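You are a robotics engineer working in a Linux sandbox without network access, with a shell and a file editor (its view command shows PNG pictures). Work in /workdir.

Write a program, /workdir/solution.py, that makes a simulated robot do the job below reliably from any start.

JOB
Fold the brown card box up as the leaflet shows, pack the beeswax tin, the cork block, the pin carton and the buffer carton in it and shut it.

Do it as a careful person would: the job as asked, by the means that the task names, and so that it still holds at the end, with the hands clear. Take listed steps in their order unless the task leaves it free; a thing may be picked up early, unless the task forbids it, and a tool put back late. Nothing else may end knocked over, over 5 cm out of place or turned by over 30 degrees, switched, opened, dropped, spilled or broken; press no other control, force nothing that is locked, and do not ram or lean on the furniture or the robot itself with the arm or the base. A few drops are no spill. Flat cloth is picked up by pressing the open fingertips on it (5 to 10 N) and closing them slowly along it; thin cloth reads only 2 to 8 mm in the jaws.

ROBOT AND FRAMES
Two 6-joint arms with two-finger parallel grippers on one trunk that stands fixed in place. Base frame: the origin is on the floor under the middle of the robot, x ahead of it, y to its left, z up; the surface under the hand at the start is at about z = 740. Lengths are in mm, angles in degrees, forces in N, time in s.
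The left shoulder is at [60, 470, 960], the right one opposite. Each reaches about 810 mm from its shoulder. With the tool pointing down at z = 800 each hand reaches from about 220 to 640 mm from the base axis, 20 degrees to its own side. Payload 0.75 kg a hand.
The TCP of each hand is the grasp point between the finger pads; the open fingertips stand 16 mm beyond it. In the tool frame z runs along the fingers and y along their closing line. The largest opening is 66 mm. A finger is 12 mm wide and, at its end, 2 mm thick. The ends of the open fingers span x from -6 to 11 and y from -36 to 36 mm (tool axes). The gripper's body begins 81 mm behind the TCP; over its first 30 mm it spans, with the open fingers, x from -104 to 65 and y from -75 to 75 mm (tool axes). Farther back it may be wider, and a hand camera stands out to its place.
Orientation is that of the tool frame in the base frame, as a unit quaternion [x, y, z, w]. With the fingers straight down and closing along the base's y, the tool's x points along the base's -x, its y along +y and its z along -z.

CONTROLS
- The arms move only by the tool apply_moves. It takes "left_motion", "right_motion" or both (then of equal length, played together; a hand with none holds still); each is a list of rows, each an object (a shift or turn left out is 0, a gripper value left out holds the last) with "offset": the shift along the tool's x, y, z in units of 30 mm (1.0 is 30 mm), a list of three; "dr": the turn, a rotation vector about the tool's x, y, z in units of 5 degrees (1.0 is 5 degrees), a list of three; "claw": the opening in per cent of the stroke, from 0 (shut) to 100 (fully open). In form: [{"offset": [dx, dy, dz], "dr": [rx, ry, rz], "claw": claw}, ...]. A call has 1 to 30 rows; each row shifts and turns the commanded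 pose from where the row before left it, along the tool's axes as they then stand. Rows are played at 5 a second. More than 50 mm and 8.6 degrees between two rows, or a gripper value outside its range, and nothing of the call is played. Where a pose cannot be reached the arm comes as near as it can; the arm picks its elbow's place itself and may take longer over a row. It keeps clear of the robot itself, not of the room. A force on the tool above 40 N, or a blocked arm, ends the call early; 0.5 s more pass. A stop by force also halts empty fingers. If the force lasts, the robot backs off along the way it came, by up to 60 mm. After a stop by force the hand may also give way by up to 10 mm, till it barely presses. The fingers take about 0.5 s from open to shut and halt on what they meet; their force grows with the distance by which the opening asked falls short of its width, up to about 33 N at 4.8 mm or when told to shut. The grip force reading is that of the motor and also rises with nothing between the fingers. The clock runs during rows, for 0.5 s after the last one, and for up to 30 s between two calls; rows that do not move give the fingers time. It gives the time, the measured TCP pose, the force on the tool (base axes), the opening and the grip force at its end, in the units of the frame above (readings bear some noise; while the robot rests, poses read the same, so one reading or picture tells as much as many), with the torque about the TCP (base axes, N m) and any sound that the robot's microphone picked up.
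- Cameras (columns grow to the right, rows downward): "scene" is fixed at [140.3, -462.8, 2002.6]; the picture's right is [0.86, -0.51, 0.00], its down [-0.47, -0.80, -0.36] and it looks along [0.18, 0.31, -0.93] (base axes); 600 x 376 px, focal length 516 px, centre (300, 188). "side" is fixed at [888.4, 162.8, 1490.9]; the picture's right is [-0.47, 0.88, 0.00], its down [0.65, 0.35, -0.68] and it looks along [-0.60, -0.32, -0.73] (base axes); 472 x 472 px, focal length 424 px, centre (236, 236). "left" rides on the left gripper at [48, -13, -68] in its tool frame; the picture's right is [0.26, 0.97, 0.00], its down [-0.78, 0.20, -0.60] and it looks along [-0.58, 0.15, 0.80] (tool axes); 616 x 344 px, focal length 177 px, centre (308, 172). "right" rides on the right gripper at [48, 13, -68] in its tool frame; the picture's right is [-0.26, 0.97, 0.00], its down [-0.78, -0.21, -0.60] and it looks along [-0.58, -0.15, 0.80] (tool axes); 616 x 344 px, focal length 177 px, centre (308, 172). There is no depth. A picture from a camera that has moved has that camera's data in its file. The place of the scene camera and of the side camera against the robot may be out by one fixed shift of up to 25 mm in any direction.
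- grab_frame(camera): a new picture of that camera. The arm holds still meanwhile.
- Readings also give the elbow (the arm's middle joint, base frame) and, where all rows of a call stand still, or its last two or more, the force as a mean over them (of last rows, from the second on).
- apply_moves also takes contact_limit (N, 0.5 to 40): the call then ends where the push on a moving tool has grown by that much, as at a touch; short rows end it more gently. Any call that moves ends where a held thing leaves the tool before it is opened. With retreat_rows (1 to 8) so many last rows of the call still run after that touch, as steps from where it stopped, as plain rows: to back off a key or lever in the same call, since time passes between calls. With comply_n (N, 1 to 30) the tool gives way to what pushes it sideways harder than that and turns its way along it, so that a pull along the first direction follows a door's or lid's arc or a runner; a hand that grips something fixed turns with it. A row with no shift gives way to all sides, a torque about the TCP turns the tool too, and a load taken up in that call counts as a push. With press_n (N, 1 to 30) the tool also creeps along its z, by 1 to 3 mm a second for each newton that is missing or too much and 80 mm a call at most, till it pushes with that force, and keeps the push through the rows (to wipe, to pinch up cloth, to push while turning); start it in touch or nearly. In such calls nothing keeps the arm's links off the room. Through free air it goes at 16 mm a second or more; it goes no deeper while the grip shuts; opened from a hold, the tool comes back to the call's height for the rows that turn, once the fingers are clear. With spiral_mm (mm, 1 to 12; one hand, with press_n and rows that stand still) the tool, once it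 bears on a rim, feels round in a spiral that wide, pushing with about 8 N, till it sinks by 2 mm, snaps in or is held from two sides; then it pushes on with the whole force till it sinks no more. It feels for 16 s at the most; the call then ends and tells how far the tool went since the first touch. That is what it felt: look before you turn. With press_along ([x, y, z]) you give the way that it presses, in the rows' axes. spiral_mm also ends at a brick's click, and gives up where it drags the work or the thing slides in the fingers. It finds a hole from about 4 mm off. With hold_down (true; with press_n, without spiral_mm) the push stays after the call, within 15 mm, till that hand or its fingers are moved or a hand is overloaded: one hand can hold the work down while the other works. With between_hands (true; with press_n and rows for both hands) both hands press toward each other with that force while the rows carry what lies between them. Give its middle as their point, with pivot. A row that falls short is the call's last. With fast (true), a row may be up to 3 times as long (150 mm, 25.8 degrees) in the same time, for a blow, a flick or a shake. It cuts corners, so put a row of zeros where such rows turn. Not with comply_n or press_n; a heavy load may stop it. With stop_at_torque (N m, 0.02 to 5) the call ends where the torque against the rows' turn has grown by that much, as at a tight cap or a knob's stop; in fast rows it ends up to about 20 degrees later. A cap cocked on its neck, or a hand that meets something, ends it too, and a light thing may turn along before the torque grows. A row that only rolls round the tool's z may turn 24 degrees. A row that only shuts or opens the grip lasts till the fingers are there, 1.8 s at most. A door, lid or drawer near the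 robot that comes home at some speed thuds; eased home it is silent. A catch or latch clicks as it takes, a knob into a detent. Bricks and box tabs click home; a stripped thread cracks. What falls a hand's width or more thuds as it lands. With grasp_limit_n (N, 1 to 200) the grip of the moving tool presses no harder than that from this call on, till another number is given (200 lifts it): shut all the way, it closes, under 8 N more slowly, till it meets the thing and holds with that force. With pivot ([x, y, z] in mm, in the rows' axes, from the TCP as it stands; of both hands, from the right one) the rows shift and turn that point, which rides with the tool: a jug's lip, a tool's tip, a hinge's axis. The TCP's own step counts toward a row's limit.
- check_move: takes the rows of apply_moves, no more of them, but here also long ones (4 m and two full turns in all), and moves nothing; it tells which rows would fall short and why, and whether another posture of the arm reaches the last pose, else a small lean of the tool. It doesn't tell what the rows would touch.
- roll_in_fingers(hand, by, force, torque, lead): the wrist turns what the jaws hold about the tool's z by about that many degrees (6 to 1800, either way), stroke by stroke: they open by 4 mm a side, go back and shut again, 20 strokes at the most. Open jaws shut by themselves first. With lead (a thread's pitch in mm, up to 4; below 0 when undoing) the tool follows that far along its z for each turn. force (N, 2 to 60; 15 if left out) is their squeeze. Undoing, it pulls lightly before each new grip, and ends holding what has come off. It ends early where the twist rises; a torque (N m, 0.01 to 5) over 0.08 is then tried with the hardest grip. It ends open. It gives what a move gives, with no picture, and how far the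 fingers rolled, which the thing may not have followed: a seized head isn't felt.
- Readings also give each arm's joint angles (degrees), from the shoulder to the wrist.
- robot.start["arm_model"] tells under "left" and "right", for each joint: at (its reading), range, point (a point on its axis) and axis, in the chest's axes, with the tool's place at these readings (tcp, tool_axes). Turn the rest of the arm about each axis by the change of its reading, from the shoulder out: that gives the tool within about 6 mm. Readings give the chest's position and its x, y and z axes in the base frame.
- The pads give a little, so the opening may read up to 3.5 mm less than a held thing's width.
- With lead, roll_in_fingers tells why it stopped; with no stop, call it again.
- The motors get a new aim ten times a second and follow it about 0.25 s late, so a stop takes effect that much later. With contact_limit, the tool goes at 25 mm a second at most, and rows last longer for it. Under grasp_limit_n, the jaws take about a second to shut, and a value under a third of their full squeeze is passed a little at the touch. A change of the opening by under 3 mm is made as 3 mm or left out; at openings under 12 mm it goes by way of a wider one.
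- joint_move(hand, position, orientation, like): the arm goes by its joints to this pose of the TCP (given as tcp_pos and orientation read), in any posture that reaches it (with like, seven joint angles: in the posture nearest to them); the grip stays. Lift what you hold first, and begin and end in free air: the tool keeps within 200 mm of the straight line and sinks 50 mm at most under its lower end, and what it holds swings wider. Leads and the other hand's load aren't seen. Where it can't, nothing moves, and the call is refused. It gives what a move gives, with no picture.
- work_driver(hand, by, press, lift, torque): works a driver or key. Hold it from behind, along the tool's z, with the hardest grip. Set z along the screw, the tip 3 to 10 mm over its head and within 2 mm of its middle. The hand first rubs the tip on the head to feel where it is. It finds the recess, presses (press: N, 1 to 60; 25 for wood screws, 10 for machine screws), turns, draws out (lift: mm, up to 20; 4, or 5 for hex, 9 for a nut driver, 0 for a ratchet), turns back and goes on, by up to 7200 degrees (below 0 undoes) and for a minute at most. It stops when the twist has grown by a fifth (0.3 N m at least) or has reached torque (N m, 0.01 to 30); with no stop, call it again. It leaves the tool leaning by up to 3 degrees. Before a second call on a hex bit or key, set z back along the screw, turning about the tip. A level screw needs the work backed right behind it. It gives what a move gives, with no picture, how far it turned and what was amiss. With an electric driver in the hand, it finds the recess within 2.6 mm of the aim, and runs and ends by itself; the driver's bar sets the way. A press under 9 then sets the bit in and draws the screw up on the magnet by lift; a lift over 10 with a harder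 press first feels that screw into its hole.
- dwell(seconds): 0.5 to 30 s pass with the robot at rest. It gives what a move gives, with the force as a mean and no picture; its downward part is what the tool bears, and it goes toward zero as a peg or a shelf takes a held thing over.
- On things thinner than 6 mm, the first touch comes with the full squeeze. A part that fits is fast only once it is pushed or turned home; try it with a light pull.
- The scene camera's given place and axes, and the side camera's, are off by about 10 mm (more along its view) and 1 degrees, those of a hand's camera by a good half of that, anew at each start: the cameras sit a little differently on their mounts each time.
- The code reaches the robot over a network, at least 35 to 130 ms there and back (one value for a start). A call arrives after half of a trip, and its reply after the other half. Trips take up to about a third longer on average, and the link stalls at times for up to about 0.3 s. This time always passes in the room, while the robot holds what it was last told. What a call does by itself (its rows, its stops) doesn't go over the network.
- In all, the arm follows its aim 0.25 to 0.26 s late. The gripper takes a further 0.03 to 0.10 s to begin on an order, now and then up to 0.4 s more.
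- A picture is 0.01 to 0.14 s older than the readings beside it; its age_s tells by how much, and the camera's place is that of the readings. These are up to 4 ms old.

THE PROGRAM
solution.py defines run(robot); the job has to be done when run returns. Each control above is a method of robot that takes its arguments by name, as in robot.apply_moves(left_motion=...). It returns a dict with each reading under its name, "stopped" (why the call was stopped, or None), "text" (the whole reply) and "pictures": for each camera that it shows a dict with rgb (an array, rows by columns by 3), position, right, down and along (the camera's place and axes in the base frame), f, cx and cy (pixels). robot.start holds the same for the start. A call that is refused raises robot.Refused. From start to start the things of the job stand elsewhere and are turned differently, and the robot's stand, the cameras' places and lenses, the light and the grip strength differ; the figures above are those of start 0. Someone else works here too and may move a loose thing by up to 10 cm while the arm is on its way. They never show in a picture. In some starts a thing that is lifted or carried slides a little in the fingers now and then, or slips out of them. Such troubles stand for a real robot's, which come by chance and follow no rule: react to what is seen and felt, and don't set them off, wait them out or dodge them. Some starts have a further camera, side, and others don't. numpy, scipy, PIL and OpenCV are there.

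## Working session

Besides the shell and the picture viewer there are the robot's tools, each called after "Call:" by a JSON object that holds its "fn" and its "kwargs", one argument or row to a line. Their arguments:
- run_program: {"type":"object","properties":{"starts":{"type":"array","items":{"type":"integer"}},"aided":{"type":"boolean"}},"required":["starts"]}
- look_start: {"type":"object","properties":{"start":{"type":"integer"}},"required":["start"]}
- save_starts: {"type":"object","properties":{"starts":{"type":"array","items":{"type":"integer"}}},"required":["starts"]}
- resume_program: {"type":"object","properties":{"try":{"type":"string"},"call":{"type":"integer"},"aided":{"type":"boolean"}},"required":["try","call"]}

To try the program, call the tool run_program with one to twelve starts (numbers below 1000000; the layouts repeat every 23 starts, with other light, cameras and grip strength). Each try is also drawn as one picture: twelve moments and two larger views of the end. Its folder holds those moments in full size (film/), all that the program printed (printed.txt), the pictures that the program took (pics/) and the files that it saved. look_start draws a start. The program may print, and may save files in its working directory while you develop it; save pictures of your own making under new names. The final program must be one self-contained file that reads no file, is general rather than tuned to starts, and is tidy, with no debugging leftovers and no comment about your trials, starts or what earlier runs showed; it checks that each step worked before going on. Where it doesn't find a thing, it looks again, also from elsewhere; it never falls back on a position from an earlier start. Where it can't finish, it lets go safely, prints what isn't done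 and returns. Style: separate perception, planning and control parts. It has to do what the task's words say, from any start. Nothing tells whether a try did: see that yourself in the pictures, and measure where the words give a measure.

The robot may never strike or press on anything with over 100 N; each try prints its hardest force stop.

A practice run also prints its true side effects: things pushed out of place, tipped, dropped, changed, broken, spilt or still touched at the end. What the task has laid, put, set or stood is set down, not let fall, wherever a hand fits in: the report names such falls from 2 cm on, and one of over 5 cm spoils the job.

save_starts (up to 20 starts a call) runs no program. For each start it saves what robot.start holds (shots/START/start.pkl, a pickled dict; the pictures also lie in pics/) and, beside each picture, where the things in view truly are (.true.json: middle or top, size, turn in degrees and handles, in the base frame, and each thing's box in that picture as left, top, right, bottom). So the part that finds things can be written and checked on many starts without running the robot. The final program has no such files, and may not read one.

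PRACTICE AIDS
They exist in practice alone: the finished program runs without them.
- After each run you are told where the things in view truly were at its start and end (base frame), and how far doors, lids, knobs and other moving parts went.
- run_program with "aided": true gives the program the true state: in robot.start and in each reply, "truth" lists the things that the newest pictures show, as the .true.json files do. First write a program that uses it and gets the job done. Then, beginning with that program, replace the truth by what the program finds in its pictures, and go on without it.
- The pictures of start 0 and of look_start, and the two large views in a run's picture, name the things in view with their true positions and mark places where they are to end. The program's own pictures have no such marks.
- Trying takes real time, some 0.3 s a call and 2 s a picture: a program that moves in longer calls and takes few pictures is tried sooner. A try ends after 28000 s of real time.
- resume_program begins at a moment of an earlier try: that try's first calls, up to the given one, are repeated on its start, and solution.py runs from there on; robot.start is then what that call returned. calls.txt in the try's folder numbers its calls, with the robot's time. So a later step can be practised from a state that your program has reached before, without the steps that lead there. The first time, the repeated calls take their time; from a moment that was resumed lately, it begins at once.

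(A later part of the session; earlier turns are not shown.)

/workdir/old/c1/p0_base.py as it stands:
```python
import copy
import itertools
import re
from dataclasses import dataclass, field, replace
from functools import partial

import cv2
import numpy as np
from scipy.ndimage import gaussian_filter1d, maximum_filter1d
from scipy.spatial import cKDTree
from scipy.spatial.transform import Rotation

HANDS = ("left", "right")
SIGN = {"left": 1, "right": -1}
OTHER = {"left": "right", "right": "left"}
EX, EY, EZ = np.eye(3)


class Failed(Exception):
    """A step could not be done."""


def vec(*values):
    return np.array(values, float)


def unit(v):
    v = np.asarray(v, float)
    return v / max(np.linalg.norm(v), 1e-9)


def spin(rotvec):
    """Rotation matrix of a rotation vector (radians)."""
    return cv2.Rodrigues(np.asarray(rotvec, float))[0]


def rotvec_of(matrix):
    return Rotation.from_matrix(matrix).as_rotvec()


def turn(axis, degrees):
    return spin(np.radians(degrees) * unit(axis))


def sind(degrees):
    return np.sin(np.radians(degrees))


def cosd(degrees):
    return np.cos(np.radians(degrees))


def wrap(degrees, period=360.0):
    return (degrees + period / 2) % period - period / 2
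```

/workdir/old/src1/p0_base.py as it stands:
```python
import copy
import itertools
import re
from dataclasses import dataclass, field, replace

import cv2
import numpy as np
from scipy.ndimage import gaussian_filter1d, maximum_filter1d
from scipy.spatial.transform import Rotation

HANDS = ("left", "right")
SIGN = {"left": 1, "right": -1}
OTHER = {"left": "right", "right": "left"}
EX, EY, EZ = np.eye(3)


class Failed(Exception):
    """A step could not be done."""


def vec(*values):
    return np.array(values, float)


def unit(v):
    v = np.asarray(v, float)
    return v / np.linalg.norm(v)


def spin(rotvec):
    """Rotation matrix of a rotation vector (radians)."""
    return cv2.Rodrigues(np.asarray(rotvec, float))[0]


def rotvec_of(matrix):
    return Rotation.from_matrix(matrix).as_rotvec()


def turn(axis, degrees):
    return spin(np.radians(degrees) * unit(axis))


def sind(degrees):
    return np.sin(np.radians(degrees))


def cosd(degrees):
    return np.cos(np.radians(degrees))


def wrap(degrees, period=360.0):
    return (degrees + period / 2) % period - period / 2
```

```bash
cd /workdir && ./B && cat src/head.txt src/p0_base.py src/p8_job.py src/p6_pack.py
```

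```text
2064 /workdir/solution.py
"""Fold the card box as its leaflet shows, pack the four goods in it and shut it.

Model       the box as hinged panels, the goods and the arms' kinematics.
Perception  fits the edges of that model to the pictures; one belief holds the
            things' places, the creases' angles and the errors of arms and cameras.
Control     turns goals for the fingertips into rows for the soft arms.
Planning    the moves of each step, in the frame of the box.
The job     does the steps in order, and looks at what has come of each.
"""
import copy
import itertools
import re
from contextlib import suppress
from dataclasses import dataclass, field, replace
from functools import partial

import cv2
import numpy as np
from scipy.ndimage import gaussian_filter1d, maximum_filter1d
from scipy.spatial import cKDTree
from scipy.spatial.transform import Rotation

HANDS = ("left", "right")
SIGN = {"left": 1, "right": -1}
OTHER = {"left": "right", "right": "left"}
EX, EY, EZ = np.eye(3)


class Failed(Exception):
    """A step could not be done."""


def vec(*values):
    return np.array(values, float)


def unit(v):
    v = np.asarray(v, float)
    return v / max(np.linalg.norm(v), 1e-9)


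def spin(rotvec):
    """Rotation matrix of a rotation vector (radians)."""
    return cv2.Rodrigues(np.asarray(rotvec, float))[0]


def rotvec_of(matrix):
    return Rotation.from_matrix(matrix).as_rotvec()


def turn(axis, degrees):
    return spin(np.radians(degrees) * unit(axis))


def sind(degrees):
    return np.sin(np.radians(degrees))


def cosd(degrees):
    return np.cos(np.radians(degrees))


def wrap(degrees, period=360.0):
    return (degrees + period / 2) % period - period / 2
from p7_shut import *

# ----------------------------------------------------------------------------
# The job
# ----------------------------------------------------------------------------


@dataclass
class Step:
    name: str
    action: callable
    done: callable = None       # tells from the belief whether it has worked
    x: float = None             # how far from the robot the box has to be for it
    leeway: float = 1.0         # in that place
    tries: int = 3


class Job:
    def __init__(self, robot):
        self.rig = Rig(robot)
        self.eyes = Lookout(self.rig)
        self.folder, self.packer, self.shutter = (kind(self.rig, self.eyes) for kind in (Folder, Packer, Shutter))
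        self.room, self.site = None, USUAL_SITE

    def get_ready(self):
        self.eyes.first_look()
        self.room = Room(obstacles(self.eyes.scene.view(self.eyes.belief)))
        self.site = self.room.site()

    def bring_to(self, x, leeway):
        """Move the box to its site, at some distance from the robot."""
        site = vec(x, *self.site[1:])
        for slack, newtons in ((1.0, 5), (1.1, 5), (1.3, 7), (1.6, 9), (2.0, 0)):
            if (np.abs(self.eyes.place - site) < leeway * slack * vec(8, 12, 4.5)).all():
                return
            if newtons:
                way = self.room.way(self.eyes.place, site)
                sides_up = min(self.eyes.angle(hand + " side") for hand in HANDS) > 70
                self.perform(partial(self.folder.drag, way) if sides_up else partial(self.folder.slide, way, newtons))
        raise Failed("the box does not slide to its site")

    def perform(self, action):
        """Do something to the box, get clear of it if that goes wrong, and see what has come of it."""
        try:
            action()
        except Failed as trouble:
            print("Interrupted:", trouble)
            self.folder.get_clear()
            self.eyes.survey(troubled=True)
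        else:
            self.eyes.survey()

    def steps(self):
        """The steps in the leaflet's order."""
        eyes, folder, packer, angle = self.eyes, self.folder, self.packer, self.eyes.angle

        def folded(crease, least):
            return lambda: angle(crease) > least

        def bend():
            return angle("wall top") + angle("inner wall")

        yield Step("find the blank", self.get_ready)
        yield Step("calibrate", eyes.calibrate, x=self.site[0])
        for hand in HANDS:
            yield Step(f"fold the {hand} side up", partial(folder.fold_up, hand, hand + " side", 0, 150),
                       folded(hand + " side", 81), self.site[0])
        for hand in HANDS:
            yield Step(f"fold the {hand} front ear in", partial(folder.fold_ear, hand, "front", 146),
                       folded(hand + " front ear", 68), 341)
        yield Step("fold the front wall up", folder.raise_front_wall, folded("front wall", 35), 338)
        yield Step("bend the wall top", folder.bend_wall_top, lambda: bend() > 35, 354)
        yield Step("roll the inner wall in", folder.roll_inner_wall, lambda: eyes.belief.latched and self.rig.clicks, 354)
        for hand in HANDS:
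            yield Step(f"fold the {hand} back ear in", partial(folder.fold_ear, hand, "back", 148),
                       folded(hand + " back ear", 70), 329)
        yield Step("fold the back wall up", folder.raise_back_wall, folded("back wall", 35), 332)
        for hand in HANDS:
            yield Step(f"fold the {hand} wing in", partial(folder.fold_up, hand, hand + " wing", 174, 155),
                       folded(hand + " wing", 90), 255)
        yield Step("set the box on its base", folder.set_on_base, lambda: eyes.belief.root == "base", 282)
        yield Step("fold the flap", folder.fold_flap, folded("flap", 45), 282)
        for name in ITEMS:
            yield Step(f"pack the {name}", partial(packer.pack, name), lambda: name in packer.stowed,
                       344, 2 if packer.stowed else 1, tries=6)
        yield Step("shut the lid", self.shutter.shut, lambda: angle("back wall") + angle("lid") > 174, 344, 2.5)

    def attempt(self, step):
        for tries in itertools.count():
            if step.done() if step.done else tries:
                return
            if tries == step.tries:
                raise Failed(f"could not {step.name}")
            if step.x:
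                self.bring_to(step.x, step.leeway)
            self.perform(step.action) if step.done else step.action()


def run(robot):
    job = Job(robot)
    steps = job.steps()
    for step in steps:
        try:
            job.attempt(step)
        except (Failed, robot.Refused, np.linalg.LinAlgError) as trouble:
            job.folder.get_clear()
            print(f"Stopped: {trouble}.")
            print("Not done:", "; ".join(left.name for left in (step, *steps)))
            return
        print("Done:", step.name)
    print("The box is folded, packed and shut.")
from p5_fold import *

# ----------------------------------------------------------------------------
# Planning: packing. An item's place is its x, y, heading and the height of its top.
# ----------------------------------------------------------------------------

SLOTS = {"beeswax tin": (3, 62), "cork block": (-10, 1.5), "pin carton": (35, -6), "buffer carton": (-10, -61)}
HOLD = vec(47, 92)          # half the floor that the flap and the wings leave free
HOLD_MIDDLE = vec(6, 0)
GRIP_DEPTH = 12.0           # of the fingertips, under an item's top
GRIP_FORCE = 20
ARC = [(180, 42), (145, 62), (68, 62), (55, 42)]    # an item's height over the floor as it is carried in, by Y
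TILT = 20                   # of the fingers along an item, which spares reach


def grip(place, lean=0):
    """The open hand round an item."""
    return goal_at(place, (2, 0, place[3] - TABLE - GRIP_DEPTH + abs(lean) / 4), tool(TILT, lean, EY), STROKE)


def off_stand(goal):
    """How far the gripper's body stays from the robot's stand."""
    corners = goal.tip + BODY @ goal.rot.T
    return np.maximum(*(corners - STAND_EDGE)[:, [0, 2]].T).min()


class Packer(Worker):

    def __init__(self, rig, eyes):
        super().__init__(rig, eyes)
        self.stowed = {}        # outlines, in the frame of the box, of the items that lie well in it

    def in_box(self, name):
        """An item's place in the frame of the box."""
        place, box = self.eyes.belief[name], self.eyes.place
        return vec(*(turn(EZ, -box[2])[:2, :2] @ (place[:2] - box[:2])), place[2] - box[2], place[3] - TABLE)

    def note_if_stowed(self, name):
        """Note an item that has been seen lying in the box, out of the lid's way."""
        x, y, heading, top = self.in_box(name)
        outline = ITEMS[name].outline @ turn(EZ, heading)[:2, :2].T + (x, y)
        if top < CARD + ITEM_HEIGHT + 6 and (np.abs(outline - HOLD_MIDDLE) < HOLD + 3).all():
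            self.stowed[name] = outline

    def slot(self, name):
        """The free spot on the floor that is nearest to an item's usual one."""
        half = ITEMS[name].outline.max(0)[::-1]

        def cost(spot):
            gaps = [np.maximum(other.min(0) - spot - half, spot - half - other.max(0)).max() for other in self.stowed.values()]
            return sum(max(6.5 - gap, 0) ** 2 for gap in gaps) + 2 * np.linalg.norm(spot - SLOTS[name])
        spots = itertools.product(*(np.arange(m - s, m + s + 0.1, 0.5) for m, s in zip(HOLD_MIDDLE, HOLD - half)))
        return min(map(np.array, spots), key=cost)

    def by_box(self, name):
        return (np.abs(self.in_box(name)[:2]) < (110, 165)).all()

    def best_grip(self, name):
        """The easiest way to take an item, with the fingers tilted away from the shoulder if they can be."""
        item, place = ITEMS[name], self.eyes.belief[name]
        arm = self.rig[item.hand]
        offset = place[:2] - arm.chain.points[0][:2]
        outward = self.eyes.place[2] - 90 * SIGN[item.hand] if self.by_box(name) else np.degrees(np.arctan2(*offset[::-1]))
        heading = outward + (0 if item.round else wrap(place[2] - outward, 180))
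        headings = heading + (vec(0, 30, -30, 60, -60) if item.round else vec(0, 180))
        goals = [(grip(vec(*place[:2], h, place[3]), lean), abs(lean) / 20) for h in headings for lean in (0, 6, -6, 12, -12, 18, -18)]
        return min(goals, key=lambda g: max(arm.strain(g[0]), 1.5) + max(10 - off_stand(g[0]), 0) / 6 + g[1])[0]

    def close_in(self, name):
        """Bring the hand over an item till it shows where the hand is aimed. Gives the grip."""
        eyes = self.eyes
        for _ in range(6):
            eyes.locate(name)
            aim = self.best_grip(name)
            near = aim.moved(-(58 if self.by_box(name) else 32) * aim.rot[:, 2])
            self.rig.travel({ITEMS[name].hand: [near.moved(50 * EZ), near]}, straight=True, within=3)
            if eyes.spot(name, aim.tip[:2], (90, 90)):
                goal = self.best_grip(name)
                if np.linalg.norm(goal.tip - aim.tip) < 8 and np.linalg.norm(rotvec_of(goal.rot @ aim.rot.T)) < 0.2:
                    eyes.seen.discard(name)
                    return goal
        raise Failed(f"the {name} does not stay where it is seen")

    def pick_up(self, name, goal):
        item, rig = ITEMS[name], self.rig
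        hand, gap = item.hand, item.width + 10 if self.by_box(name) else STROKE
        try:
            rig.move({hand: [goal.moved(-back * goal.rot[:, 2]).opened(gap) for back in (24, 0)]}, step=5, contact_limit=13)
        except Failed:
            if rig[hand].tip[2] > goal.tip[2] + 6:
                raise
            goal = rig[hand].goal.moved(3 * EZ)     # the fingertips have met what the item lies on
        self.take_hold({hand: goal.opened(0)}, item.width, grasp_limit_n=GRIP_FORCE)

    def carry(self, name, path, **options):
        arm = self.rig[ITEMS[name].hand]
        try:
            self.rig.move({arm.hand: path}, carrying=True, **options)
        finally:
            self.eyes.last_places[name] = arm.tip[:2]
            if arm.gap < ITEMS[name].width - 6:
                arm.trail = []
        if not arm.trail:
            raise Failed(f"the {name} has slipped out")

    def put_in(self, name):
        """Carry the held item low over the wall, see how it sits in the fingers and set it down."""
        item, rig, eyes = ITEMS[name], self.rig, self.eyes
        hand, s, slot, carry = item.hand, SIGN[item.hand], self.slot(name), partial(self.carry, name)

        def place(spot, height):
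            x, y, top = self.goal((*spot, CARD + ITEM_HEIGHT + height), np.eye(3)).tip
            return vec(x, y, eyes.place[2] - 90 * s, top)

        def above(spot, height):
            return grip(place(spot, height)).opened(0)

        start, out = rig[hand].goal, s * self.in_box(name)[1]
        carry(start.moved((above(slot, table(out, ARC[::-1])).tip - start.tip) * EZ), step=12)
        arc = [above((slot[0], s * y), height) for y, height in ARC if s * slot[1] < y < out]
        carry(rig[hand].glide(*arc, above(slot, 42), straight=True), step=20)
        rig[hand].learn_sag(again=False)
        carry(above(slot, 32), step=12)
        held, spot, lower = place(slot, 32) + np.insert(rig[hand].tip - rig[hand].goal.tip, 2, 0), slot, 0
        if eyes.confirm(name, held, sunk=12):
            spot, lower = slot - (eyes.belief[name] - held)[:2] @ turn(EZ, eyes.place[2])[:2, :2], (held - eyes.belief[name])[3]
        rig[hand].learn_sag(again=False)
        carry([above(spot, 24 + lower), above(spot, 4 + lower), above(spot, lower).pushing(-2 * EZ)], step=5)
        if rig[hand].tip[2] > rig[hand].goal.tip[2] + 8:
            raise Failed(f"the {name} does not go down to the floor")
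        self.let_go([hand], item.width + 6, 30 * EZ)
        rig.move({hand: [above(spot, 65).opened(item.width + 6), above(spot, 70).opened(STROKE)]}, rest=2)
        if eyes.confirm(name, place(slot, 0)):
            self.note_if_stowed(name)

    def pack(self, name):
        self.eyes.expect()
        goal = self.close_in(name)
        self.note_if_stowed(name)
        if name not in self.stowed:
            self.pick_up(name, goal)
            self.put_in(name)
        self.lift(ITEMS[name].hand, height=120)
```

Call:
{"fn": "run_program", "kwargs": {
  "starts": [38,39,40,41,42,43,44,45]
}}

```text
start 38: the program ran to its end; ended at 1198 s after 440 calls; force stops 0; side effects: none; picture: runs/089_start38/film.png
truly, at the start (base frame, mm): brown card box middle [314.0, -58.0, 741.0], turned -70.0 degrees; beeswax tin middle [442.0, 199.0, 758.0], turned -84.0 degrees; brown card box inside top [316.0, -58.0, 743.0], turned -70.0 degrees; cork block middle [359.0, 190.0, 758.0], turned -76.0 degrees; pin carton middle [425.0, -366.0, 758.0], turned -58.0 degrees; buffer carton middle [359.0, -416.0, 758.0], turned -47.0 degrees; brown card box left back ear middle [347.0, 90.0, 741.0], turned to 0.0 degrees (shut 90.0, open 0.0); brown card box left side middle [270.0, 62.0, 741.0], turned to 0.0 degrees (shut 90.0, open 0.0); brown card box left lid wing middle [427.0, 109.0, 741.0], turned to 0.0 degrees (shut 90.0, open 0.0); brown card box back wall middle [392.0, -29.0, 741.0], turned to -0.0 degrees (shut 90.0, open 0.0); finish goods board middle [394.0, 194.0, 744.0], turned -84.0 degrees; brown card box lid middle [465.0, -2.0, 741.0], turned to -0.0 degrees (shut 90.0, open 0.0); spare goods board middle [387.0, -395.0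, 744.0], turned -53.0 degrees; brown card box left front ear middle [190.0, 32.0, 741.0], turned to -0.0 degrees (shut 90.0, open 0.0); brown card box front wall middle [236.0, -87.0, 741.0], turned to -0.0 degrees (shut 90.0, open 0.0); brown card box lid flap middle [534.0, 24.0, 741.0], turned to 0.0 degrees (shut 90.0, open 0.0)
truly, at the end (base frame, mm): brown card box middle [348.0, -75.0, 741.0], turned -87.0 degrees; beeswax tin middle [347.0, -10.0, 752.0], turned -136.0 degrees; brown card box inside top [350.0, -75.0, 743.0], turned -87.0 degrees; cork block middle [333.0, -69.0, 752.0], turned -90.0 degrees; pin carton middle [384.0, -82.0, 752.0], turned 92.0 degrees; buffer carton middle [340.0, -140.0, 752.0], turned 92.0 degrees; brown card box right lid wing middle [358.0, -175.0, 766.0], turned to 95.1 degrees (shut 90.0, open 0.0); brown card box right side middle [354.0, -182.0, 763.0], turned to 89.7 degrees (shut 90.0, open 0.0); brown card box left lid wing middle [348.0, 26.0, 766.0], turned to 95.3 degrees (shut 90.0, open 0.0); brown card box left side middle [342.0, 31.0, 763.0], turned to 89.7 degrees (shut 90.0, open 0.0); brown card box right back ear middle [411.0, -154.0, 763.0], turned to 89.5 degrees (shut 90.0, open 0.0); brown card box left back ear middle [402.0, 10.0, 763.0], turned to 89.3 degrees (shut 90.0, open 0.0); brown card box right front ear middle [294.0, -157.0, 763.0], turned to 89.5 degrees (shut 90.0, open 0.0); brown card box left front ear middle [286.0, 1.0, 763.0], turned to 89.5 degrees (shut 90.0, open 0.0); brown card box lid middle [355.0, -75.0, 782.0], turned to 95.4 degrees (shut 90.0, open 0.0); brown card box wall top middle [290.0, -78.0, 785.0], turned to 83.3 degrees (shut 90.0, open 0.0)
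truly, parts that move: brown card box left back ear turns from 90 (shut) to 0 (open) degrees: 0 at the start, -35.9 to 144.4 on the way, 89.3 at the end; brown card box left side turns from 90 (shut) to 0 (open) degrees: 0 at the start, 0 to 148.3 on the way, 89.7 at the end; brown card box left lid wing turns from 90 (shut) to 0 (open) degrees: 0 at the start, 0 to 160.1 on the way, 95.3 at the end; brown card box back wall turns from 90 (shut) to 0 (open) degrees: -0 at the start, -0.3 to 91.8 on the way, 87.3 at the end; brown card box lid turns from 90 (shut) to 0 (open) degrees: -0 at the start, -0.8 to 95.4 on the way, 95.4 at the end; brown card box left front ear turns from 90 (shut) to 0 (open) degrees: -0 at the start, -36 to 146.3 on the way, 89.5 at the end; brown card box front wall turns from 90 (shut) to 0 (open) degrees: -0 at the start, -0 to 90.7 on the way, 89.3 at the end; brown card box lid flap turns from 90 (shut) to 0 (open) degrees: 0 at the start, 0 to 112 on the way, 84.2 at the end
Done: find the blank
Done: calibrate
Done: fold the left side up
Done: fold the right side up
Done: fold the left front ear in
Done: fold the right front ear in
Done: fold the front wall up
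Done: bend the wall top
Done: roll the inner wall in
Done: fold the left back ear in
Done: fold the right back ear in
Done: fold the back wall up
Done: fold the left wing in
Done: fold the right wing in
Done: set the box on its base
Done: fold the flap
Done: pack the beeswax tin
Done: pack the cork block
Done: pack the pin carton
Done: pack the buffer carton
Done: shut the lid
The box is folded, packed and shut.

start 39: the program ran to its end; ended at 1217 s after 455 calls; force stops 0; side effects: none; picture: runs/089_start39/film.png
truly, at the start (base frame, mm): brown card box middle [361.0, -98.0, 741.0], turned -70.0 degrees; beeswax tin middle [403.0, 248.0, 758.0], turned 16.0 degrees; brown card box inside top [363.0, -97.0, 743.0], turned -70.0 degrees; cork block middle [426.0, 169.0, 758.0], turned 24.0 degrees; pin carton middle [374.0, -415.0, 758.0], turned 172.0 degrees; buffer carton middle [378.0, -332.0, 758.0], turned -177.0 degrees; brown card box left back ear middle [394.0, 51.0, 741.0], turned to 0.0 degrees (shut 90.0, open 0.0); brown card box left side middle [317.0, 23.0, 741.0], turned to 0.0 degrees (shut 90.0, open 0.0); brown card box left lid wing middle [474.0, 70.0, 741.0], turned to 0.0 degrees (shut 90.0, open 0.0); brown card box left front ear middle [237.0, -7.0, 741.0], turned to -0.0 degrees (shut 90.0, open 0.0); brown card box back wall middle [439.0, -69.0, 741.0], turned to -0.0 degrees (shut 90.0, open 0.0); finish goods board middle [416.0, 202.0, 744.0], turned 16.0 degrees; brown card box lid middle [512.0, -42.0, 741.0], turned to -0.0 degrees (shut 90.0, open 0.0); brown card box front wall middle [283.0, -127.0, 741.0], turned to -0.0 degrees (shut 90.0, open 0.0); brown card box wall top middle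 [260.0, -135.0, 741.0], turned to -0.0 degrees (shut 90.0, open 0.0); brown card box right front ear middle [326.0, -247.0, 741.0], turned to -0.0 degrees (shut 90.0, open 0.0)
truly, at the end (base frame, mm): brown card box middle [353.0, -60.0, 741.0], turned -87.0 degrees; beeswax tin middle [353.0, 5.0, 752.0], turned -39.0 degrees; brown card box inside top [355.0, -60.0, 743.0], turned -87.0 degrees; cork block middle [338.0, -55.0, 752.0], turned -88.0 degrees; pin carton middle [389.0, -68.0, 752.0], turned -86.0 degrees; buffer carton middle [344.0, -125.0, 752.0], turned -88.0 degrees; brown card box right lid wing middle [364.0, -160.0, 766.0], turned to 98.6 degrees (shut 90.0, open 0.0); brown card box right side middle [359.0, -167.0, 763.0], turned to 89.7 degrees (shut 90.0, open 0.0); brown card box left lid wing middle [353.0, 39.0, 766.0], turned to 100.2 degrees (shut 90.0, open 0.0); brown card box left side middle [347.0, 46.0, 763.0], turned to 89.7 degrees (shut 90.0, open 0.0); brown card box right back ear middle [416.0, -139.0, 763.0], turned to 89.3 degrees (shut 90.0, open 0.0); brown card box left back ear middle [407.0, 25.0, 763.0], turned to 89.3 degrees (shut 90.0, open 0.0); brown card box right front ear middle [299.0, -143.0, 763.0], turned to 89.5 degrees (shut 90.0, open 0.0); brown card box left front ear middle [290.0, 16.0, 763.0], turned to 89.5 degrees (shut 90.0, open 0.0); brown card box lid middle [360.0, -60.0, 782.0], turned to 95.5 degrees (shut 90.0, open 0.0); brown card box wall top middle [295.0, -64.0, 785.0], turned to 84.8 degrees (shut 90.0, open 0.0)
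truly, parts that move: brown card box left back ear turns from 90 (shut) to 0 (open) degrees: 0 at the start, -33 to 147.1 on the way, 89.3 at the end; brown card box left side turns from 90 (shut) to 0 (open) degrees: 0 at the start, 0 to 147.6 on the way, 89.7 at the end; brown card box left lid wing turns from 90 (shut) to 0 (open) degrees: 0 at the start, 0 to 167.7 on the way, 100.2 at the end; brown card box left front ear turns from 90 (shut) to 0 (open) degrees: -0 at the start, -33.1 to 146.2 on the way, 89.5 at the end; brown card box back wall turns from 90 (shut) to 0 (open) degrees: -0 at the start, -0.2 to 91.8 on the way, 87.3 at the end; brown card box lid turns from 90 (shut) to 0 (open) degrees: -0 at the start, -0.7 to 95.5 on the way, 95.5 at the end; brown card box front wall turns from 90 (shut) to 0 (open) degrees: -0 at the start, -0 to 90.8 on the way, 89.3 at the end; brown card box wall top turns from 90 (shut) to 0 (open) degrees: -0 at the start, -0 to 98.4 on the way, 84.8 at the end
Done: find the blank
Done: calibrate
Done: fold the left side up
Done: fold the right side up
Done: fold the left front ear in
Done: fold the right front ear in
Done: fold the front wall up
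Done: bend the wall top
Done: roll the inner wall in
Done: fold the left back ear in
Done: fold the right back ear in
Done: fold the back wall up
Done: fold the left wing in
Done: fold the right wing in
Done: set the box on its base
Done: fold the flap
Done: pack the beeswax tin
Done: pack the cork block
Done: pack the pin carton
Done: pack the buffer carton
Done: shut the lid
The box is folded, packed and shut.

start 40: the program ran to its end; ended at 1211 s after 445 calls; force stops 0; side effects: none; picture: runs/089_start40/film.png
truly, at the start (base frame, mm): brown card box middle [394.0, -70.0, 741.0], turned -71.0 degrees; beeswax tin middle [379.0, 270.0, 758.0], turned -130.0 degrees; brown card box inside top [396.0, -69.0, 743.0], turned -71.0 degrees; cork block middle [316.0, 324.0, 758.0], turned -122.0 degrees; pin carton middle [509.0, -264.0, 758.0], turned -19.0 degrees; buffer carton middle [489.0, -344.0, 758.0], turned -8.0 degrees; brown card box left back ear middle [430.0, 78.0, 741.0], turned to 0.0 degrees (shut 90.0, open 0.0); brown card box left side middle [352.0, 51.0, 741.0], turned to 0.0 degrees (shut 90.0, open 0.0); brown card box left lid wing middle [510.0, 96.0, 741.0], turned to 0.0 degrees (shut 90.0, open 0.0); finish goods board middle [342.0, 301.0, 744.0], turned -130.0 degrees; brown card box left front ear middle [271.0, 23.0, 741.0], turned to -0.0 degrees (shut 90.0, open 0.0); brown card box back wall middle [473.0, -42.0, 741.0], turned to -0.0 degrees (shut 90.0, open 0.0); brown card box lid middle [546.0, -16.0, 741.0], turned to -0.0 degrees (shut 90.0, open 0.0); brown card box right front ear middle [356.0, -219.0, 741.0], turned to -0.0 degrees (shut 90.0, open 0.0); brown card box wall top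 middle [292.0, -105.0, 741.0], turned to -0.0 degrees (shut 90.0, open 0.0); brown card box inner wall middle [269.0, -114.0, 741.0], turned to -0.0 degrees (shut 90.0, open 0.0)
truly, at the end (base frame, mm): brown card box middle [346.0, -39.0, 741.0], turned -87.0 degrees; beeswax tin middle [346.0, 27.0, 752.0], turned 175.0 degrees; brown card box inside top [347.0, -39.0, 743.0], turned -87.0 degrees; cork block middle [328.0, -35.0, 752.0], turned 93.0 degrees; pin carton middle [380.0, -44.0, 752.0], turned 94.0 degrees; buffer carton middle [338.0, -102.0, 752.0], turned 93.0 degrees; brown card box right lid wing middle [357.0, -139.0, 766.0], turned to 97.6 degrees (shut 90.0, open 0.0); brown card box right side middle [352.0, -146.0, 763.0], turned to 89.7 degrees (shut 90.0, open 0.0); brown card box left lid wing middle [345.0, 60.0, 766.0], turned to 100.2 degrees (shut 90.0, open 0.0); brown card box left side middle [339.0, 67.0, 763.0], turned to 89.7 degrees (shut 90.0, open 0.0); brown card box left back ear middle [399.0, 46.0, 763.0], turned to 89.3 degrees (shut 90.0, open 0.0); brown card box right back ear middle [409.0, -118.0, 763.0], turned to 89.3 degrees (shut 90.0, open 0.0); brown card box right front ear middle [292.0, -122.0, 763.0], turned to 89.5 degrees (shut 90.0, open 0.0); brown card box left front ear middle [283.0, 37.0, 763.0], turned to 89.5 degrees (shut 90.0, open 0.0); brown card box lid middle [353.0, -39.0, 782.0], turned to 95.3 degrees (shut 90.0, open 0.0); brown card box wall top middle [287.0, -43.0, 785.0], turned to 81.6 degrees (shut 90.0, open 0.0)
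truly, parts that move: brown card box left back ear turns from 90 (shut) to 0 (open) degrees: 0 at the start, -27.9 to 145.7 on the way, 89.3 at the end; brown card box left side turns from 90 (shut) to 0 (open) degrees: 0 at the start, 0 to 146.5 on the way, 89.7 at the end; brown card box left lid wing turns from 90 (shut) to 0 (open) degrees: 0 at the start, 0 to 167.9 on the way, 100.2 at the end; brown card box left front ear turns from 90 (shut) to 0 (open) degrees: -0 at the start, -27.9 to 145.7 on the way, 89.5 at the end; brown card box back wall turns from 90 (shut) to 0 (open) degrees: -0 at the start, -0.2 to 92 on the way, 87.3 at the end; brown card box lid turns from 90 (shut) to 0 (open) degrees: -0 at the start, -0.7 to 95.3 on the way, 95.3 at the end; brown card box right front ear turns from 90 (shut) to 0 (open) degrees: -0 at the start, -35.5 to 145.7 on the way, 89.5 at the end; brown card box wall top turns from 90 (shut) to 0 (open) degrees: -0 at the start, -0 to 98.2 on the way, 81.6 at the end
Done: find the blank
Done: calibrate
Done: fold the left side up
Done: fold the right side up
Done: fold the left front ear in
Done: fold the right front ear in
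Done: fold the front wall up
Done: bend the wall top
Done: roll the inner wall in
Done: fold the left back ear in
Done: fold the right back ear in
Done: fold the back wall up
Done: fold the left wing in
Done: fold the right wing in
Done: set the box on its base
Done: fold the flap
Done: pack the beeswax tin
Done: pack the cork block
Done: pack the pin carton
Done: pack the buffer carton
Done: shut the lid
The box is folded, packed and shut.

start 41: the program ran to its end; ended at 1212 s after 454 calls; force stops 0; side effects: none; picture: runs/089_start41/film.png
truly, at the start (base frame, mm): brown card box middle [319.0, -54.0, 741.0], turned -85.0 degrees; beeswax tin middle [325.0, 183.0, 758.0], turned 134.0 degrees; brown card box inside top [321.0, -54.0, 743.0], turned -85.0 degrees; cork block middle [385.0, 240.0, 758.0], turned 142.0 degrees; pin carton middle [312.0, -390.0, 758.0], turned 54.0 degrees; buffer carton middle [384.0, -433.0, 758.0], turned 65.0 degrees; brown card box left side middle [308.0, 74.0, 741.0], turned to 0.0 degrees (shut 90.0, open 0.0); brown card box left back ear middle [391.0, 80.0, 741.0], turned to 0.0 degrees (shut 90.0, open 0.0); brown card box right side middle [330.0, -182.0, 741.0], turned to 0.0 degrees (shut 90.0, open 0.0); brown card box back wall middle [402.0, -47.0, 741.0], turned to -0.0 degrees (shut 90.0, open 0.0); brown card box left front ear middle [223.0, 67.0, 741.0], turned to -0.0 degrees (shut 90.0, open 0.0); spare goods board middle [354.0, -415.0, 744.0], turned 59.0 degrees; brown card box right back ear middle [412.0, -174.0, 741.0], turned to 0.0 degrees (shut 90.0, open 0.0); brown card box left lid wing middle [473.0, 77.0, 741.0], turned to 0.0 degrees (shut 90.0, open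 0.0); brown card box right front ear middle [245.0, -188.0, 741.0], turned to -0.0 degrees (shut 90.0, open 0.0); brown card box front wall middle [236.0, -61.0, 741.0], turned to -0.0 degrees (shut 90.0, open 0.0)
truly, at the end (base frame, mm): brown card box middle [346.0, -74.0, 741.0], turned -90.0 degrees; beeswax tin middle [348.0, -6.0, 752.0], turned 90.0 degrees; brown card box inside top [348.0, -74.0, 743.0], turned -90.0 degrees; cork block middle [333.0, -69.0, 752.0], turned 88.0 degrees; pin carton middle [382.0, -83.0, 752.0], turned 91.0 degrees; buffer carton middle [332.0, -132.0, 752.0], turned 91.0 degrees; brown card box right lid wing middle [352.0, -173.0, 766.0], turned to 100.3 degrees (shut 90.0, open 0.0); brown card box right side middle [347.0, -181.0, 763.0], turned to 89.8 degrees (shut 90.0, open 0.0); brown card box left lid wing middle [351.0, 26.0, 765.0], turned to 95.3 degrees (shut 90.0, open 0.0); brown card box left side middle [346.0, 32.0, 763.0], turned to 89.8 degrees (shut 90.0, open 0.0); brown card box right back ear middle [405.0, -156.0, 763.0], turned to 89.4 degrees (shut 90.0, open 0.0); brown card box left back ear middle [404.0, 8.0, 763.0], turned to 89.4 degrees (shut 90.0, open 0.0); brown card box right front ear middle [288.0, -154.0, 763.0], turned to 89.5 degrees (shut 90.0, open 0.0); brown card box left front ear middle [287.0, 5.0, 763.0], turned to 89.5 degrees (shut 90.0, open 0.0); brown card box lid middle [353.0, -74.0, 781.0], turned to 96.0 degrees (shut 90.0, open 0.0); brown card box wall top middle [288.0, -74.0, 785.0], turned to 80.9 degrees (shut 90.0, open 0.0)
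truly, parts that move: brown card box left side turns from 90 (shut) to 0 (open) degrees: 0 at the start, 0 to 149.5 on the way, 89.8 at the end; brown card box left back ear turns from 90 (shut) to 0 (open) degrees: 0 at the start, -41 to 146.9 on the way, 89.4 at the end; brown card box right side turns from 90 (shut) to 0 (open) degrees: 0 at the start, 0 to 149.3 on the way, 89.8 at the end; brown card box back wall turns from 90 (shut) to 0 (open) degrees: -0 at the start, -1.4 to 91.7 on the way, 87.8 at the end; brown card box left front ear turns from 90 (shut) to 0 (open) degrees: -0 at the start, -41 to 145.9 on the way, 89.5 at the end; brown card box right back ear turns from 90 (shut) to 0 (open) degrees: 0 at the start, -40.5 to 144.7 on the way, 89.4 at the end; brown card box left lid wing turns from 90 (shut) to 0 (open) degrees: 0 at the start, 0 to 159.9 on the way, 95.3 at the end; brown card box right front ear turns from 90 (shut) to 0 (open) degrees: -0 at the start, -40.5 to 145.7 on the way, 89.5 at the end
Done: find the blank
Done: calibrate
Done: fold the left side up
Done: fold the right side up
Done: fold the left front ear in
Done: fold the right front ear in
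Done: fold the front wall up
Interrupted: the fingers have not got their hold
Done: bend the wall top
Done: roll the inner wall in
Done: fold the left back ear in
Done: fold the right back ear in
Done: fold the back wall up
Done: fold the left wing in
Done: fold the right wing in
Done: set the box on its base
Done: fold the flap
Done: pack the beeswax tin
Done: pack the cork block
Done: pack the pin carton
Done: pack the buffer carton
Done: shut the lid
The box is folded, packed and shut.

start 42: the program ran to its end; ended at 1188 s after 434 calls; force stops 0; side effects: none; picture: runs/089_start42/film.png
truly, at the start (base frame, mm): brown card box middle [401.0, 5.0, 741.0], turned -92.0 degrees; beeswax tin middle [466.0, 331.0, 758.0], turned 50.0 degrees; brown card box inside top [403.0, 5.0, 743.0], turned -92.0 degrees; cork block middle [530.0, 278.0, 758.0], turned 58.0 degrees; pin carton middle [435.0, -262.0, 758.0], turned 54.0 degrees; buffer carton middle [506.0, -305.0, 758.0], turned 65.0 degrees; brown card box left side middle [406.0, 133.0, 741.0], turned to 0.0 degrees (shut 90.0, open 0.0); brown card box left back ear middle [489.0, 130.0, 741.0], turned to 0.0 degrees (shut 90.0, open 0.0); finish goods board middle [503.0, 301.0, 744.0], turned 50.0 degrees; brown card box left front ear middle [321.0, 136.0, 741.0], turned to -0.0 degrees (shut 90.0, open 0.0); brown card box right front ear middle [311.0, -120.0, 741.0], turned to -0.0 degrees (shut 90.0, open 0.0); brown card box left lid wing middle [569.0, 117.0, 741.0], turned to 0.0 degrees (shut 90.0, open 0.0); brown card box right side middle [397.0, -123.0, 741.0], turned to 0.0 degrees (shut 90.0, open 0.0); brown card box back wall middle [484.0, 2.0,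 741.0], turned to -0.0 degrees (shut 90.0, open 0.0); brown card box front wall middle [318.0, 8.0, 741.0], turned to -0.0 degrees (shut 90.0, open 0.0); brown card box right back ear middle [479.0, -126.0, 741.0], turned to 0.0 degrees (shut 90.0, open 0.0)
truly, at the end (base frame, mm): brown card box middle [388.0, -23.0, 741.0], turned -84.0 degrees; beeswax tin middle [384.0, 42.0, 752.0], turned -15.0 degrees; brown card box inside top [389.0, -23.0, 743.0], turned -84.0 degrees; cork block middle [373.0, -18.0, 752.0], turned -86.0 degrees; pin carton middle [424.0, -28.0, 752.0], turned 96.0 degrees; brown card box right lid wing middle [404.0, -123.0, 766.0], turned to 95.7 degrees (shut 90.0, open 0.0); brown card box right side middle [400.0, -129.0, 763.0], turned to 89.6 degrees (shut 90.0, open 0.0); brown card box left lid wing middle [382.0, 76.0, 766.0], turned to 99.0 degrees (shut 90.0, open 0.0); brown card box left side middle [376.0, 83.0, 763.0], turned to 89.6 degrees (shut 90.0, open 0.0); brown card box left back ear middle [437.0, 65.0, 763.0], turned to 89.3 degrees (shut 90.0, open 0.0); brown card box right front ear middle [339.0, -109.0, 763.0], turned to 89.5 degrees (shut 90.0, open 0.0); brown card box left front ear middle [321.0, 49.0, 763.0], turned to 89.5 degrees (shut 90.0, open 0.0); brown card box lid middle [395.0, -22.0, 782.0], turned to 95.5 degrees (shut 90.0, open 0.0); brown card box wall top middle [330.0, -30.0, 785.0], turned to 84.7 degrees (shut 90.0, open 0.0); brown card box inner wall middle [333.0, -29.0, 764.0], turned to 94.3 degrees (shut 90.0, open 0.0); brown card box back wall middle [450.0, -16.0, 763.0], turned to 87.3 degrees (shut 90.0, open 0.0)
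truly, parts that move: brown card box left side turns from 90 (shut) to 0 (open) degrees: 0 at the start, 0 to 146.9 on the way, 89.6 at the end; brown card box left back ear turns from 90 (shut) to 0 (open) degrees: 0 at the start, -29.8 to 146.9 on the way, 89.3 at the end; brown card box left front ear turns from 90 (shut) to 0 (open) degrees: -0 at the start, -29.9 to 145.9 on the way, 89.5 at the end; brown card box right front ear turns from 90 (shut) to 0 (open) degrees: -0 at the start, -42 to 145.5 on the way, 89.5 at the end; brown card box left lid wing turns from 90 (shut) to 0 (open) degrees: 0 at the start, 0 to 166.7 on the way, 99 at the end; brown card box right side turns from 90 (shut) to 0 (open) degrees: 0 at the start, 0 to 149.7 on the way, 89.6 at the end; brown card box back wall turns from 90 (shut) to 0 (open) degrees: -0 at the start, -0.2 to 91.9 on the way, 87.3 at the end; brown card box front wall turns from 90 (shut) to 0 (open) degrees: -0 at the start, -0 to 90.7 on the way, 89.3 at the end
Done: find the blank
Done: calibrate
Done: fold the left side up
Done: fold the right side up
Done: fold the left front ear in
Done: fold the right front ear in
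Done: fold the front wall up
Done: bend the wall top
Done: roll the inner wall in
Done: fold the left back ear in
Done: fold the right back ear in
Done: fold the back wall up
Done: fold the left wing in
Done: fold the right wing in
Done: set the box on its base
Done: fold the flap
Done: pack the beeswax tin
Done: pack the cork block
Done: pack the pin carton
Done: pack the buffer carton
Done: shut the lid
The box is folded, packed and shut.

start 43: the program ran to its end; ended at 1275 s after 495 calls; force stops 0; side effects: none; picture: runs/089_start43/film.png
truly, at the start (base frame, mm): brown card box middle [342.0, 4.0, 741.0], turned -64.0 degrees; beeswax tin middle [394.0, 274.0, 758.0], turned 144.0 degrees; brown card box inside top [343.0, 5.0, 743.0], turned -64.0 degrees; cork block middle [443.0, 341.0, 758.0], turned 152.0 degrees; pin carton middle [351.0, -255.0, 758.0], turned -44.0 degrees; buffer carton middle [299.0, -320.0, 758.0], turned -33.0 degrees; brown card box left back ear middle [360.0, 155.0, 741.0], turned to 0.0 degrees (shut 90.0, open 0.0); brown card box left side middle [285.0, 119.0, 741.0], turned to 0.0 degrees (shut 90.0, open 0.0); brown card box right front ear middle [321.0, -149.0, 741.0], turned to -0.0 degrees (shut 90.0, open 0.0); brown card box right side middle [398.0, -111.0, 741.0], turned to 0.0 degrees (shut 90.0, open 0.0); brown card box front wall middle [267.0, -33.0, 741.0], turned to -0.0 degrees (shut 90.0, open 0.0); brown card box wall top middle [244.0, -44.0, 741.0], turned to -0.0 degrees (shut 90.0, open 0.0); brown card box left lid wing middle [437.0, 182.0, 741.0], turned to 0.0 degrees (shut 90.0, open 0.0); brown card box inner wall middle [222.0, -54.0, 741.0], turned to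 -0.0 degrees (shut 90.0, open 0.0); brown card box left front ear middle [209.0, 81.0, 741.0], turned to -0.0 degrees (shut 90.0, open 0.0); brown card box back wall middle [416.0, 40.0, 741.0], turned to -0.0 degrees (shut 90.0, open 0.0)
truly, at the end (base frame, mm): brown card box middle [340.0, -19.0, 741.0], turned -90.0 degrees; beeswax tin middle [344.0, 48.0, 752.0], turned 82.0 degrees; brown card box inside top [341.0, -19.0, 743.0], turned -90.0 degrees; cork block middle [325.0, -12.0, 752.0], turned 85.0 degrees; pin carton middle [375.0, -26.0, 752.0], turned 89.0 degrees; buffer carton middle [324.0, -87.0, 752.0], turned 91.0 degrees; brown card box right lid wing middle [344.0, -119.0, 766.0], turned to 97.4 degrees (shut 90.0, open 0.0); brown card box right side middle [339.0, -126.0, 763.0], turned to 89.5 degrees (shut 90.0, open 0.0); brown card box left lid wing middle [345.0, 81.0, 766.0], turned to 96.5 degrees (shut 90.0, open 0.0); brown card box left side middle [340.0, 87.0, 763.0], turned to 89.5 degrees (shut 90.0, open 0.0); brown card box right back ear middle [398.0, -102.0, 763.0], turned to 89.3 degrees (shut 90.0, open 0.0); brown card box left back ear middle [399.0, 63.0, 763.0], turned to 89.3 degrees (shut 90.0, open 0.0); brown card box right front ear middle [281.0, -98.0, 763.0], turned to 89.5 degrees (shut 90.0, open 0.0); brown card box left front ear middle [282.0, 61.0, 763.0], turned to 89.5 degrees (shut 90.0, open 0.0); brown card box lid middle [347.0, -19.0, 782.0], turned to 95.0 degrees (shut 90.0, open 0.0); brown card box wall top middle [281.0, -19.0, 785.0], turned to 86.8 degrees (shut 90.0, open 0.0)
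truly, parts that move: brown card box left back ear turns from 90 (shut) to 0 (open) degrees: 0 at the start, -41.7 to 147.6 on the way, 89.3 at the end; brown card box left side turns from 90 (shut) to 0 (open) degrees: 0 at the start, 0 to 149.7 on the way, 89.5 at the end; brown card box right front ear turns from 90 (shut) to 0 (open) degrees: -0 at the start, -45.9 to 145.9 on the way, 89.5 at the end; brown card box right side turns from 90 (shut) to 0 (open) degrees: 0 at the start, 0 to 150.7 on the way, 89.5 at the end; brown card box front wall turns from 90 (shut) to 0 (open) degrees: -0 at the start, -0 to 90.7 on the way, 89.3 at the end; brown card box wall top turns from 90 (shut) to 0 (open) degrees: -0 at the start, -0 to 98.1 on the way, 86.8 at the end; brown card box left lid wing turns from 90 (shut) to 0 (open) degrees: 0 at the start, -0.2 to 161.9 on the way, 96.5 at the end; brown card box inner wall turns from 90 (shut) to 0 (open) degrees: -0 at the start, -0 to 110.1 on the way, 92.3 at the end
Done: find the blank
Done: calibrate
Done: fold the left side up
Done: fold the right side up
Done: fold the left front ear in
Done: fold the right front ear in
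Done: fold the front wall up
Done: bend the wall top
Done: roll the inner wall in
Done: fold the left back ear in
Done: fold the right back ear in
Done: fold the back wall up
Done: fold the left wing in
Done: fold the right wing in
Done: set the box on its base
Done: fold the flap
Done: pack the beeswax tin
Done: pack the cork block
Done: pack the pin carton
Done: pack the buffer carton
Done: shut the lid
The box is folded, packed and shut.

start 44: the program ran to its end; ended at 1207 s after 465 calls; force stops 0; side effects: none; picture: runs/089_start44/film.png
truly, at the start (base frame, mm): brown card box middle [281.0, -66.0, 741.0], turned -70.0 degrees; beeswax tin middle [384.0, 229.0, 758.0], turned -87.0 degrees; brown card box inside top [283.0, -65.0, 743.0], turned -70.0 degrees; cork block middle [301.0, 225.0, 758.0], turned -79.0 degrees; pin carton middle [313.0, -396.0, 758.0], turned -172.0 degrees; buffer carton middle [295.0, -315.0, 758.0], turned -161.0 degrees; brown card box left back ear middle [316.0, 83.0, 741.0], turned to 0.0 degrees (shut 90.0, open 0.0); brown card box left lid wing middle [396.0, 101.0, 741.0], turned to 0.0 degrees (shut 90.0, open 0.0); brown card box back wall middle [360.0, -37.0, 741.0], turned to -0.0 degrees (shut 90.0, open 0.0); brown card box lid middle [433.0, -11.0, 741.0], turned to -0.0 degrees (shut 90.0, open 0.0); brown card box left side middle [238.0, 55.0, 741.0], turned to 0.0 degrees (shut 90.0, open 0.0); brown card box lid flap middle [502.0, 14.0, 741.0], turned to 0.0 degrees (shut 90.0, open 0.0); finish goods board middle [336.0, 227.0, 744.0], turned -87.0 degrees; brown card box right side middle [325.0, -186.0, 741.0], turned to 0.0 degrees (shut 90.0, open 0.0); brown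 card box right back ear middle [402.0, -158.0, 741.0], turned to 0.0 degrees (shut 90.0, open 0.0); brown card box left front ear middle [158.0, 26.0, 741.0], turned to -0.0 degrees (shut 90.0, open 0.0)
truly, at the end (base frame, mm): brown card box middle [345.0, -39.0, 741.0], turned -90.0 degrees; beeswax tin middle [347.0, 27.0, 752.0], turned -140.0 degrees; brown card box inside top [347.0, -39.0, 743.0], turned -90.0 degrees; cork block middle [334.0, -33.0, 752.0], turned -90.0 degrees; pin carton middle [283.0, -398.0, 758.0], turned -171.0 degrees; buffer carton middle [295.0, -315.0, 758.0], turned -161.0 degrees; brown card box left lid wing middle [473.0, 61.0, 821.0], turned to 99.8 degrees (shut 90.0, open 0.0); brown card box right lid wing middle [473.0, -138.0, 821.0], turned to 97.7 degrees (shut 90.0, open 0.0); brown card box left side middle [345.0, 68.0, 763.0], turned to 88.4 degrees (shut 90.0, open 0.0); brown card box right side middle [345.0, -146.0, 763.0], turned to 88.4 degrees (shut 90.0, open 0.0); brown card box left back ear middle [405.0, 44.0, 764.0], turned to 84.6 degrees (shut 90.0, open 0.0); brown card box right back ear middle [404.0, -121.0, 764.0], turned to 87.8 degrees (shut 90.0, open 0.0); brown card box right front ear middle [287.0, -119.0, 764.0], turned to 89.9 degrees (shut 90.0, open 0.0); brown card box wall top middle [286.0, -39.0, 785.0], turned to 79.6 degrees (shut 90.0, open 0.0); brown card box lid flap middle [519.0, -38.0, 862.0], turned to 62.2 degrees (shut 90.0, open 0.0); brown card box lid middle [481.0, -38.0, 808.0], turned to 0.1 degrees (shut 90.0, open 0.0)
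truly, parts that move: brown card box left back ear turns from 90 (shut) to 0 (open) degrees: 0 at the start, -42.5 to 141.9 on the way, 84.6 at the end; brown card box left lid wing turns from 90 (shut) to 0 (open) degrees: 0 at the start, 0 to 166.3 on the way, 99.8 at the end; brown card box back wall turns from 90 (shut) to 0 (open) degrees: -0 at the start, -0.1 to 91.9 on the way, 41.5 at the end; brown card box lid turns from 90 (shut) to 0 (open) degrees: -0 at the start, -0.8 to 3.6 on the way, 0.1 at the end; brown card box left side turns from 90 (shut) to 0 (open) degrees: 0 at the start, 0 to 149.9 on the way, 88.4 at the end; brown card box lid flap turns from 90 (shut) to 0 (open) degrees: 0 at the start, 0 to 105.6 on the way, 62.2 at the end; brown card box right side turns from 90 (shut) to 0 (open) degrees: 0 at the start, 0 to 146.5 on the way, 88.4 at the end; brown card box right back ear turns from 90 (shut) to 0 (open) degrees: 0 at the start, -28 to 147.5 on the way, 87.8 at the end
Done: find the blank
Done: calibrate
Done: fold the left side up
Done: fold the right side up
Done: fold the left front ear in
Done: fold the right front ear in
Done: fold the front wall up
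Done: bend the wall top
Done: roll the inner wall in
Done: fold the left back ear in
Done: fold the right back ear in
Done: fold the back wall up
Done: fold the left wing in
Done: fold the right wing in
Done: set the box on its base
Done: fold the flap
Done: pack the beeswax tin
Done: pack the cork block
Interrupted: a pose was out of reach
Interrupted: a pose was out of reach
Interrupted: a pose was out of reach
Interrupted: a pose was out of reach
Interrupted: a pose was out of reach
Interrupted: a pose was out of reach
Stopped: could not pack the pin carton.
Not done: pack the pin carton; pack the buffer carton; shut the lid

start 45: the program ran to its end; ended at 1219 s after 460 calls; force stops 0; side effects: none; picture: runs/089_start45/film.png
truly, at the start (base frame, mm): brown card box middle [354.0, 11.0, 741.0], turned -119.0 degrees; beeswax tin middle [325.0, 327.0, 758.0], turned 152.0 degrees; brown card box inside top [355.0, 10.0, 743.0], turned -119.0 degrees; cork block middle [364.0, 400.0, 758.0], turned 160.0 degrees; pin carton middle [386.0, -266.0, 758.0], turned -96.0 degrees; buffer carton middle [303.0, -265.0, 758.0], turned -85.0 degrees; brown card box right side middle [291.0, -101.0, 741.0], turned to 0.0 degrees (shut 90.0, open 0.0); brown card box right front ear middle [217.0, -59.0, 741.0], turned to -0.0 degrees (shut 90.0, open 0.0); brown card box left front ear middle [342.0, 164.0, 741.0], turned to -0.0 degrees (shut 90.0, open 0.0); brown card box right back ear middle [363.0, -141.0, 741.0], turned to 0.0 degrees (shut 90.0, open 0.0); brown card box front wall middle [281.0, 51.0, 741.0], turned to -0.0 degrees (shut 90.0, open 0.0); brown card box left side middle [416.0, 123.0, 741.0], turned to 0.0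 degrees (shut 90.0, open 0.0); brown card box wall top middle [259.0, 64.0, 741.0], turned to -0.0 degrees (shut 90.0, open 0.0); brown card box inner wall middle [238.0, 76.0, 741.0], turned to -0.0 degrees (shut 90.0, open 0.0); brown card box back wall middle [426.0, -30.0, 741.0], turned to -0.0 degrees (shut 90.0, open 0.0); brown card box right lid wing middle [439.0, -172.0, 741.0], turned to 0.0 degrees (shut 90.0, open 0.0)
truly, at the end (base frame, mm): brown card box middle [348.0, -21.0, 741.0], turned -87.0 degrees; beeswax tin middle [347.0, 46.0, 752.0], turned 92.0 degrees; brown card box inside top [350.0, -21.0, 743.0], turned -87.0 degrees; cork block middle [330.0, -13.0, 752.0], turned 91.0 degrees; pin carton middle [383.0, -27.0, 752.0], turned -87.0 degrees; buffer carton middle [339.0, -83.0, 752.0], turned -90.0 degrees; brown card box right lid wing middle [357.0, -111.0, 775.0], turned to 138.7 degrees (shut 90.0, open 0.0); brown card box left lid wing middle [347.0, 78.0, 769.0], turned to 98.1 degrees (shut 90.0, open 0.0); brown card box right side middle [354.0, -128.0, 763.0], turned to 89.7 degrees (shut 90.0, open 0.0); brown card box left side middle [343.0, 85.0, 763.0], turned to 89.7 degrees (shut 90.0, open 0.0); brown card box left back ear middle [402.0, 64.0, 763.0], turned to 89.3 degrees (shut 90.0, open 0.0); brown card box right back ear middle [411.0, -101.0, 763.0], turned to 89.3 degrees (shut 90.0, open 0.0); brown card box right front ear middle [294.0, -104.0, 763.0], turned to 89.5 degrees (shut 90.0, open 0.0); brown card box left front ear middle [286.0, 55.0, 763.0], turned to 89.5 degrees (shut 90.0, open 0.0); brown card box lid middle [355.0, -21.0, 785.0], turned to 92.3 degrees (shut 90.0, open 0.0); spare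 goods board middle [338.0, -265.0, 744.0], turned -91.0 degrees
truly, parts that move: brown card box right side turns from 90 (shut) to 0 (open) degrees: 0 at the start, 0 to 148.6 on the way, 89.7 at the end; brown card box right front ear turns from 90 (shut) to 0 (open) degrees: -0 at the start, -37.5 to 146.7 on the way, 89.5 at the end; brown card box left front ear turns from 90 (shut) to 0 (open) degrees: -0 at the start, -43 to 145.9 on the way, 89.5 at the end; brown card box right back ear turns from 90 (shut) to 0 (open) degrees: 0 at the start, -37.4 to 144.8 on the way, 89.3 at the end; brown card box front wall turns from 90 (shut) to 0 (open) degrees: -0 at the start, -0 to 90.7 on the way, 89.4 at the end; brown card box left side turns from 90 (shut) to 0 (open) degrees: 0 at the start, 0 to 150 on the way, 89.7 at the end; brown card box wall top turns from 90 (shut) to 0 (open) degrees: -0 at the start, -0 to 98.4 on the way, 81.7 at the end; brown card box inner wall turns from 90 (shut) to 0 (open) degrees: -0 at the start, -0 to 111.5 on the way, 97.2 at the end
Done: find the blank
Done: calibrate
Done: fold the left side up
Done: fold the right side up
Done: fold the left front ear in
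Done: fold the right front ear in
Done: fold the front wall up
Done: bend the wall top
Done: roll the inner wall in
Done: fold the left back ear in
Done: fold the right back ear in
Done: fold the back wall up
Done: fold the left wing in
Done: fold the right wing in
Done: set the box on its base
Done: fold the flap
Done: pack the beeswax tin
Done: pack the cork block
Done: pack the pin carton
Done: pack the buffer carton
Done: shut the lid
The box is folded, packed and shut.
```

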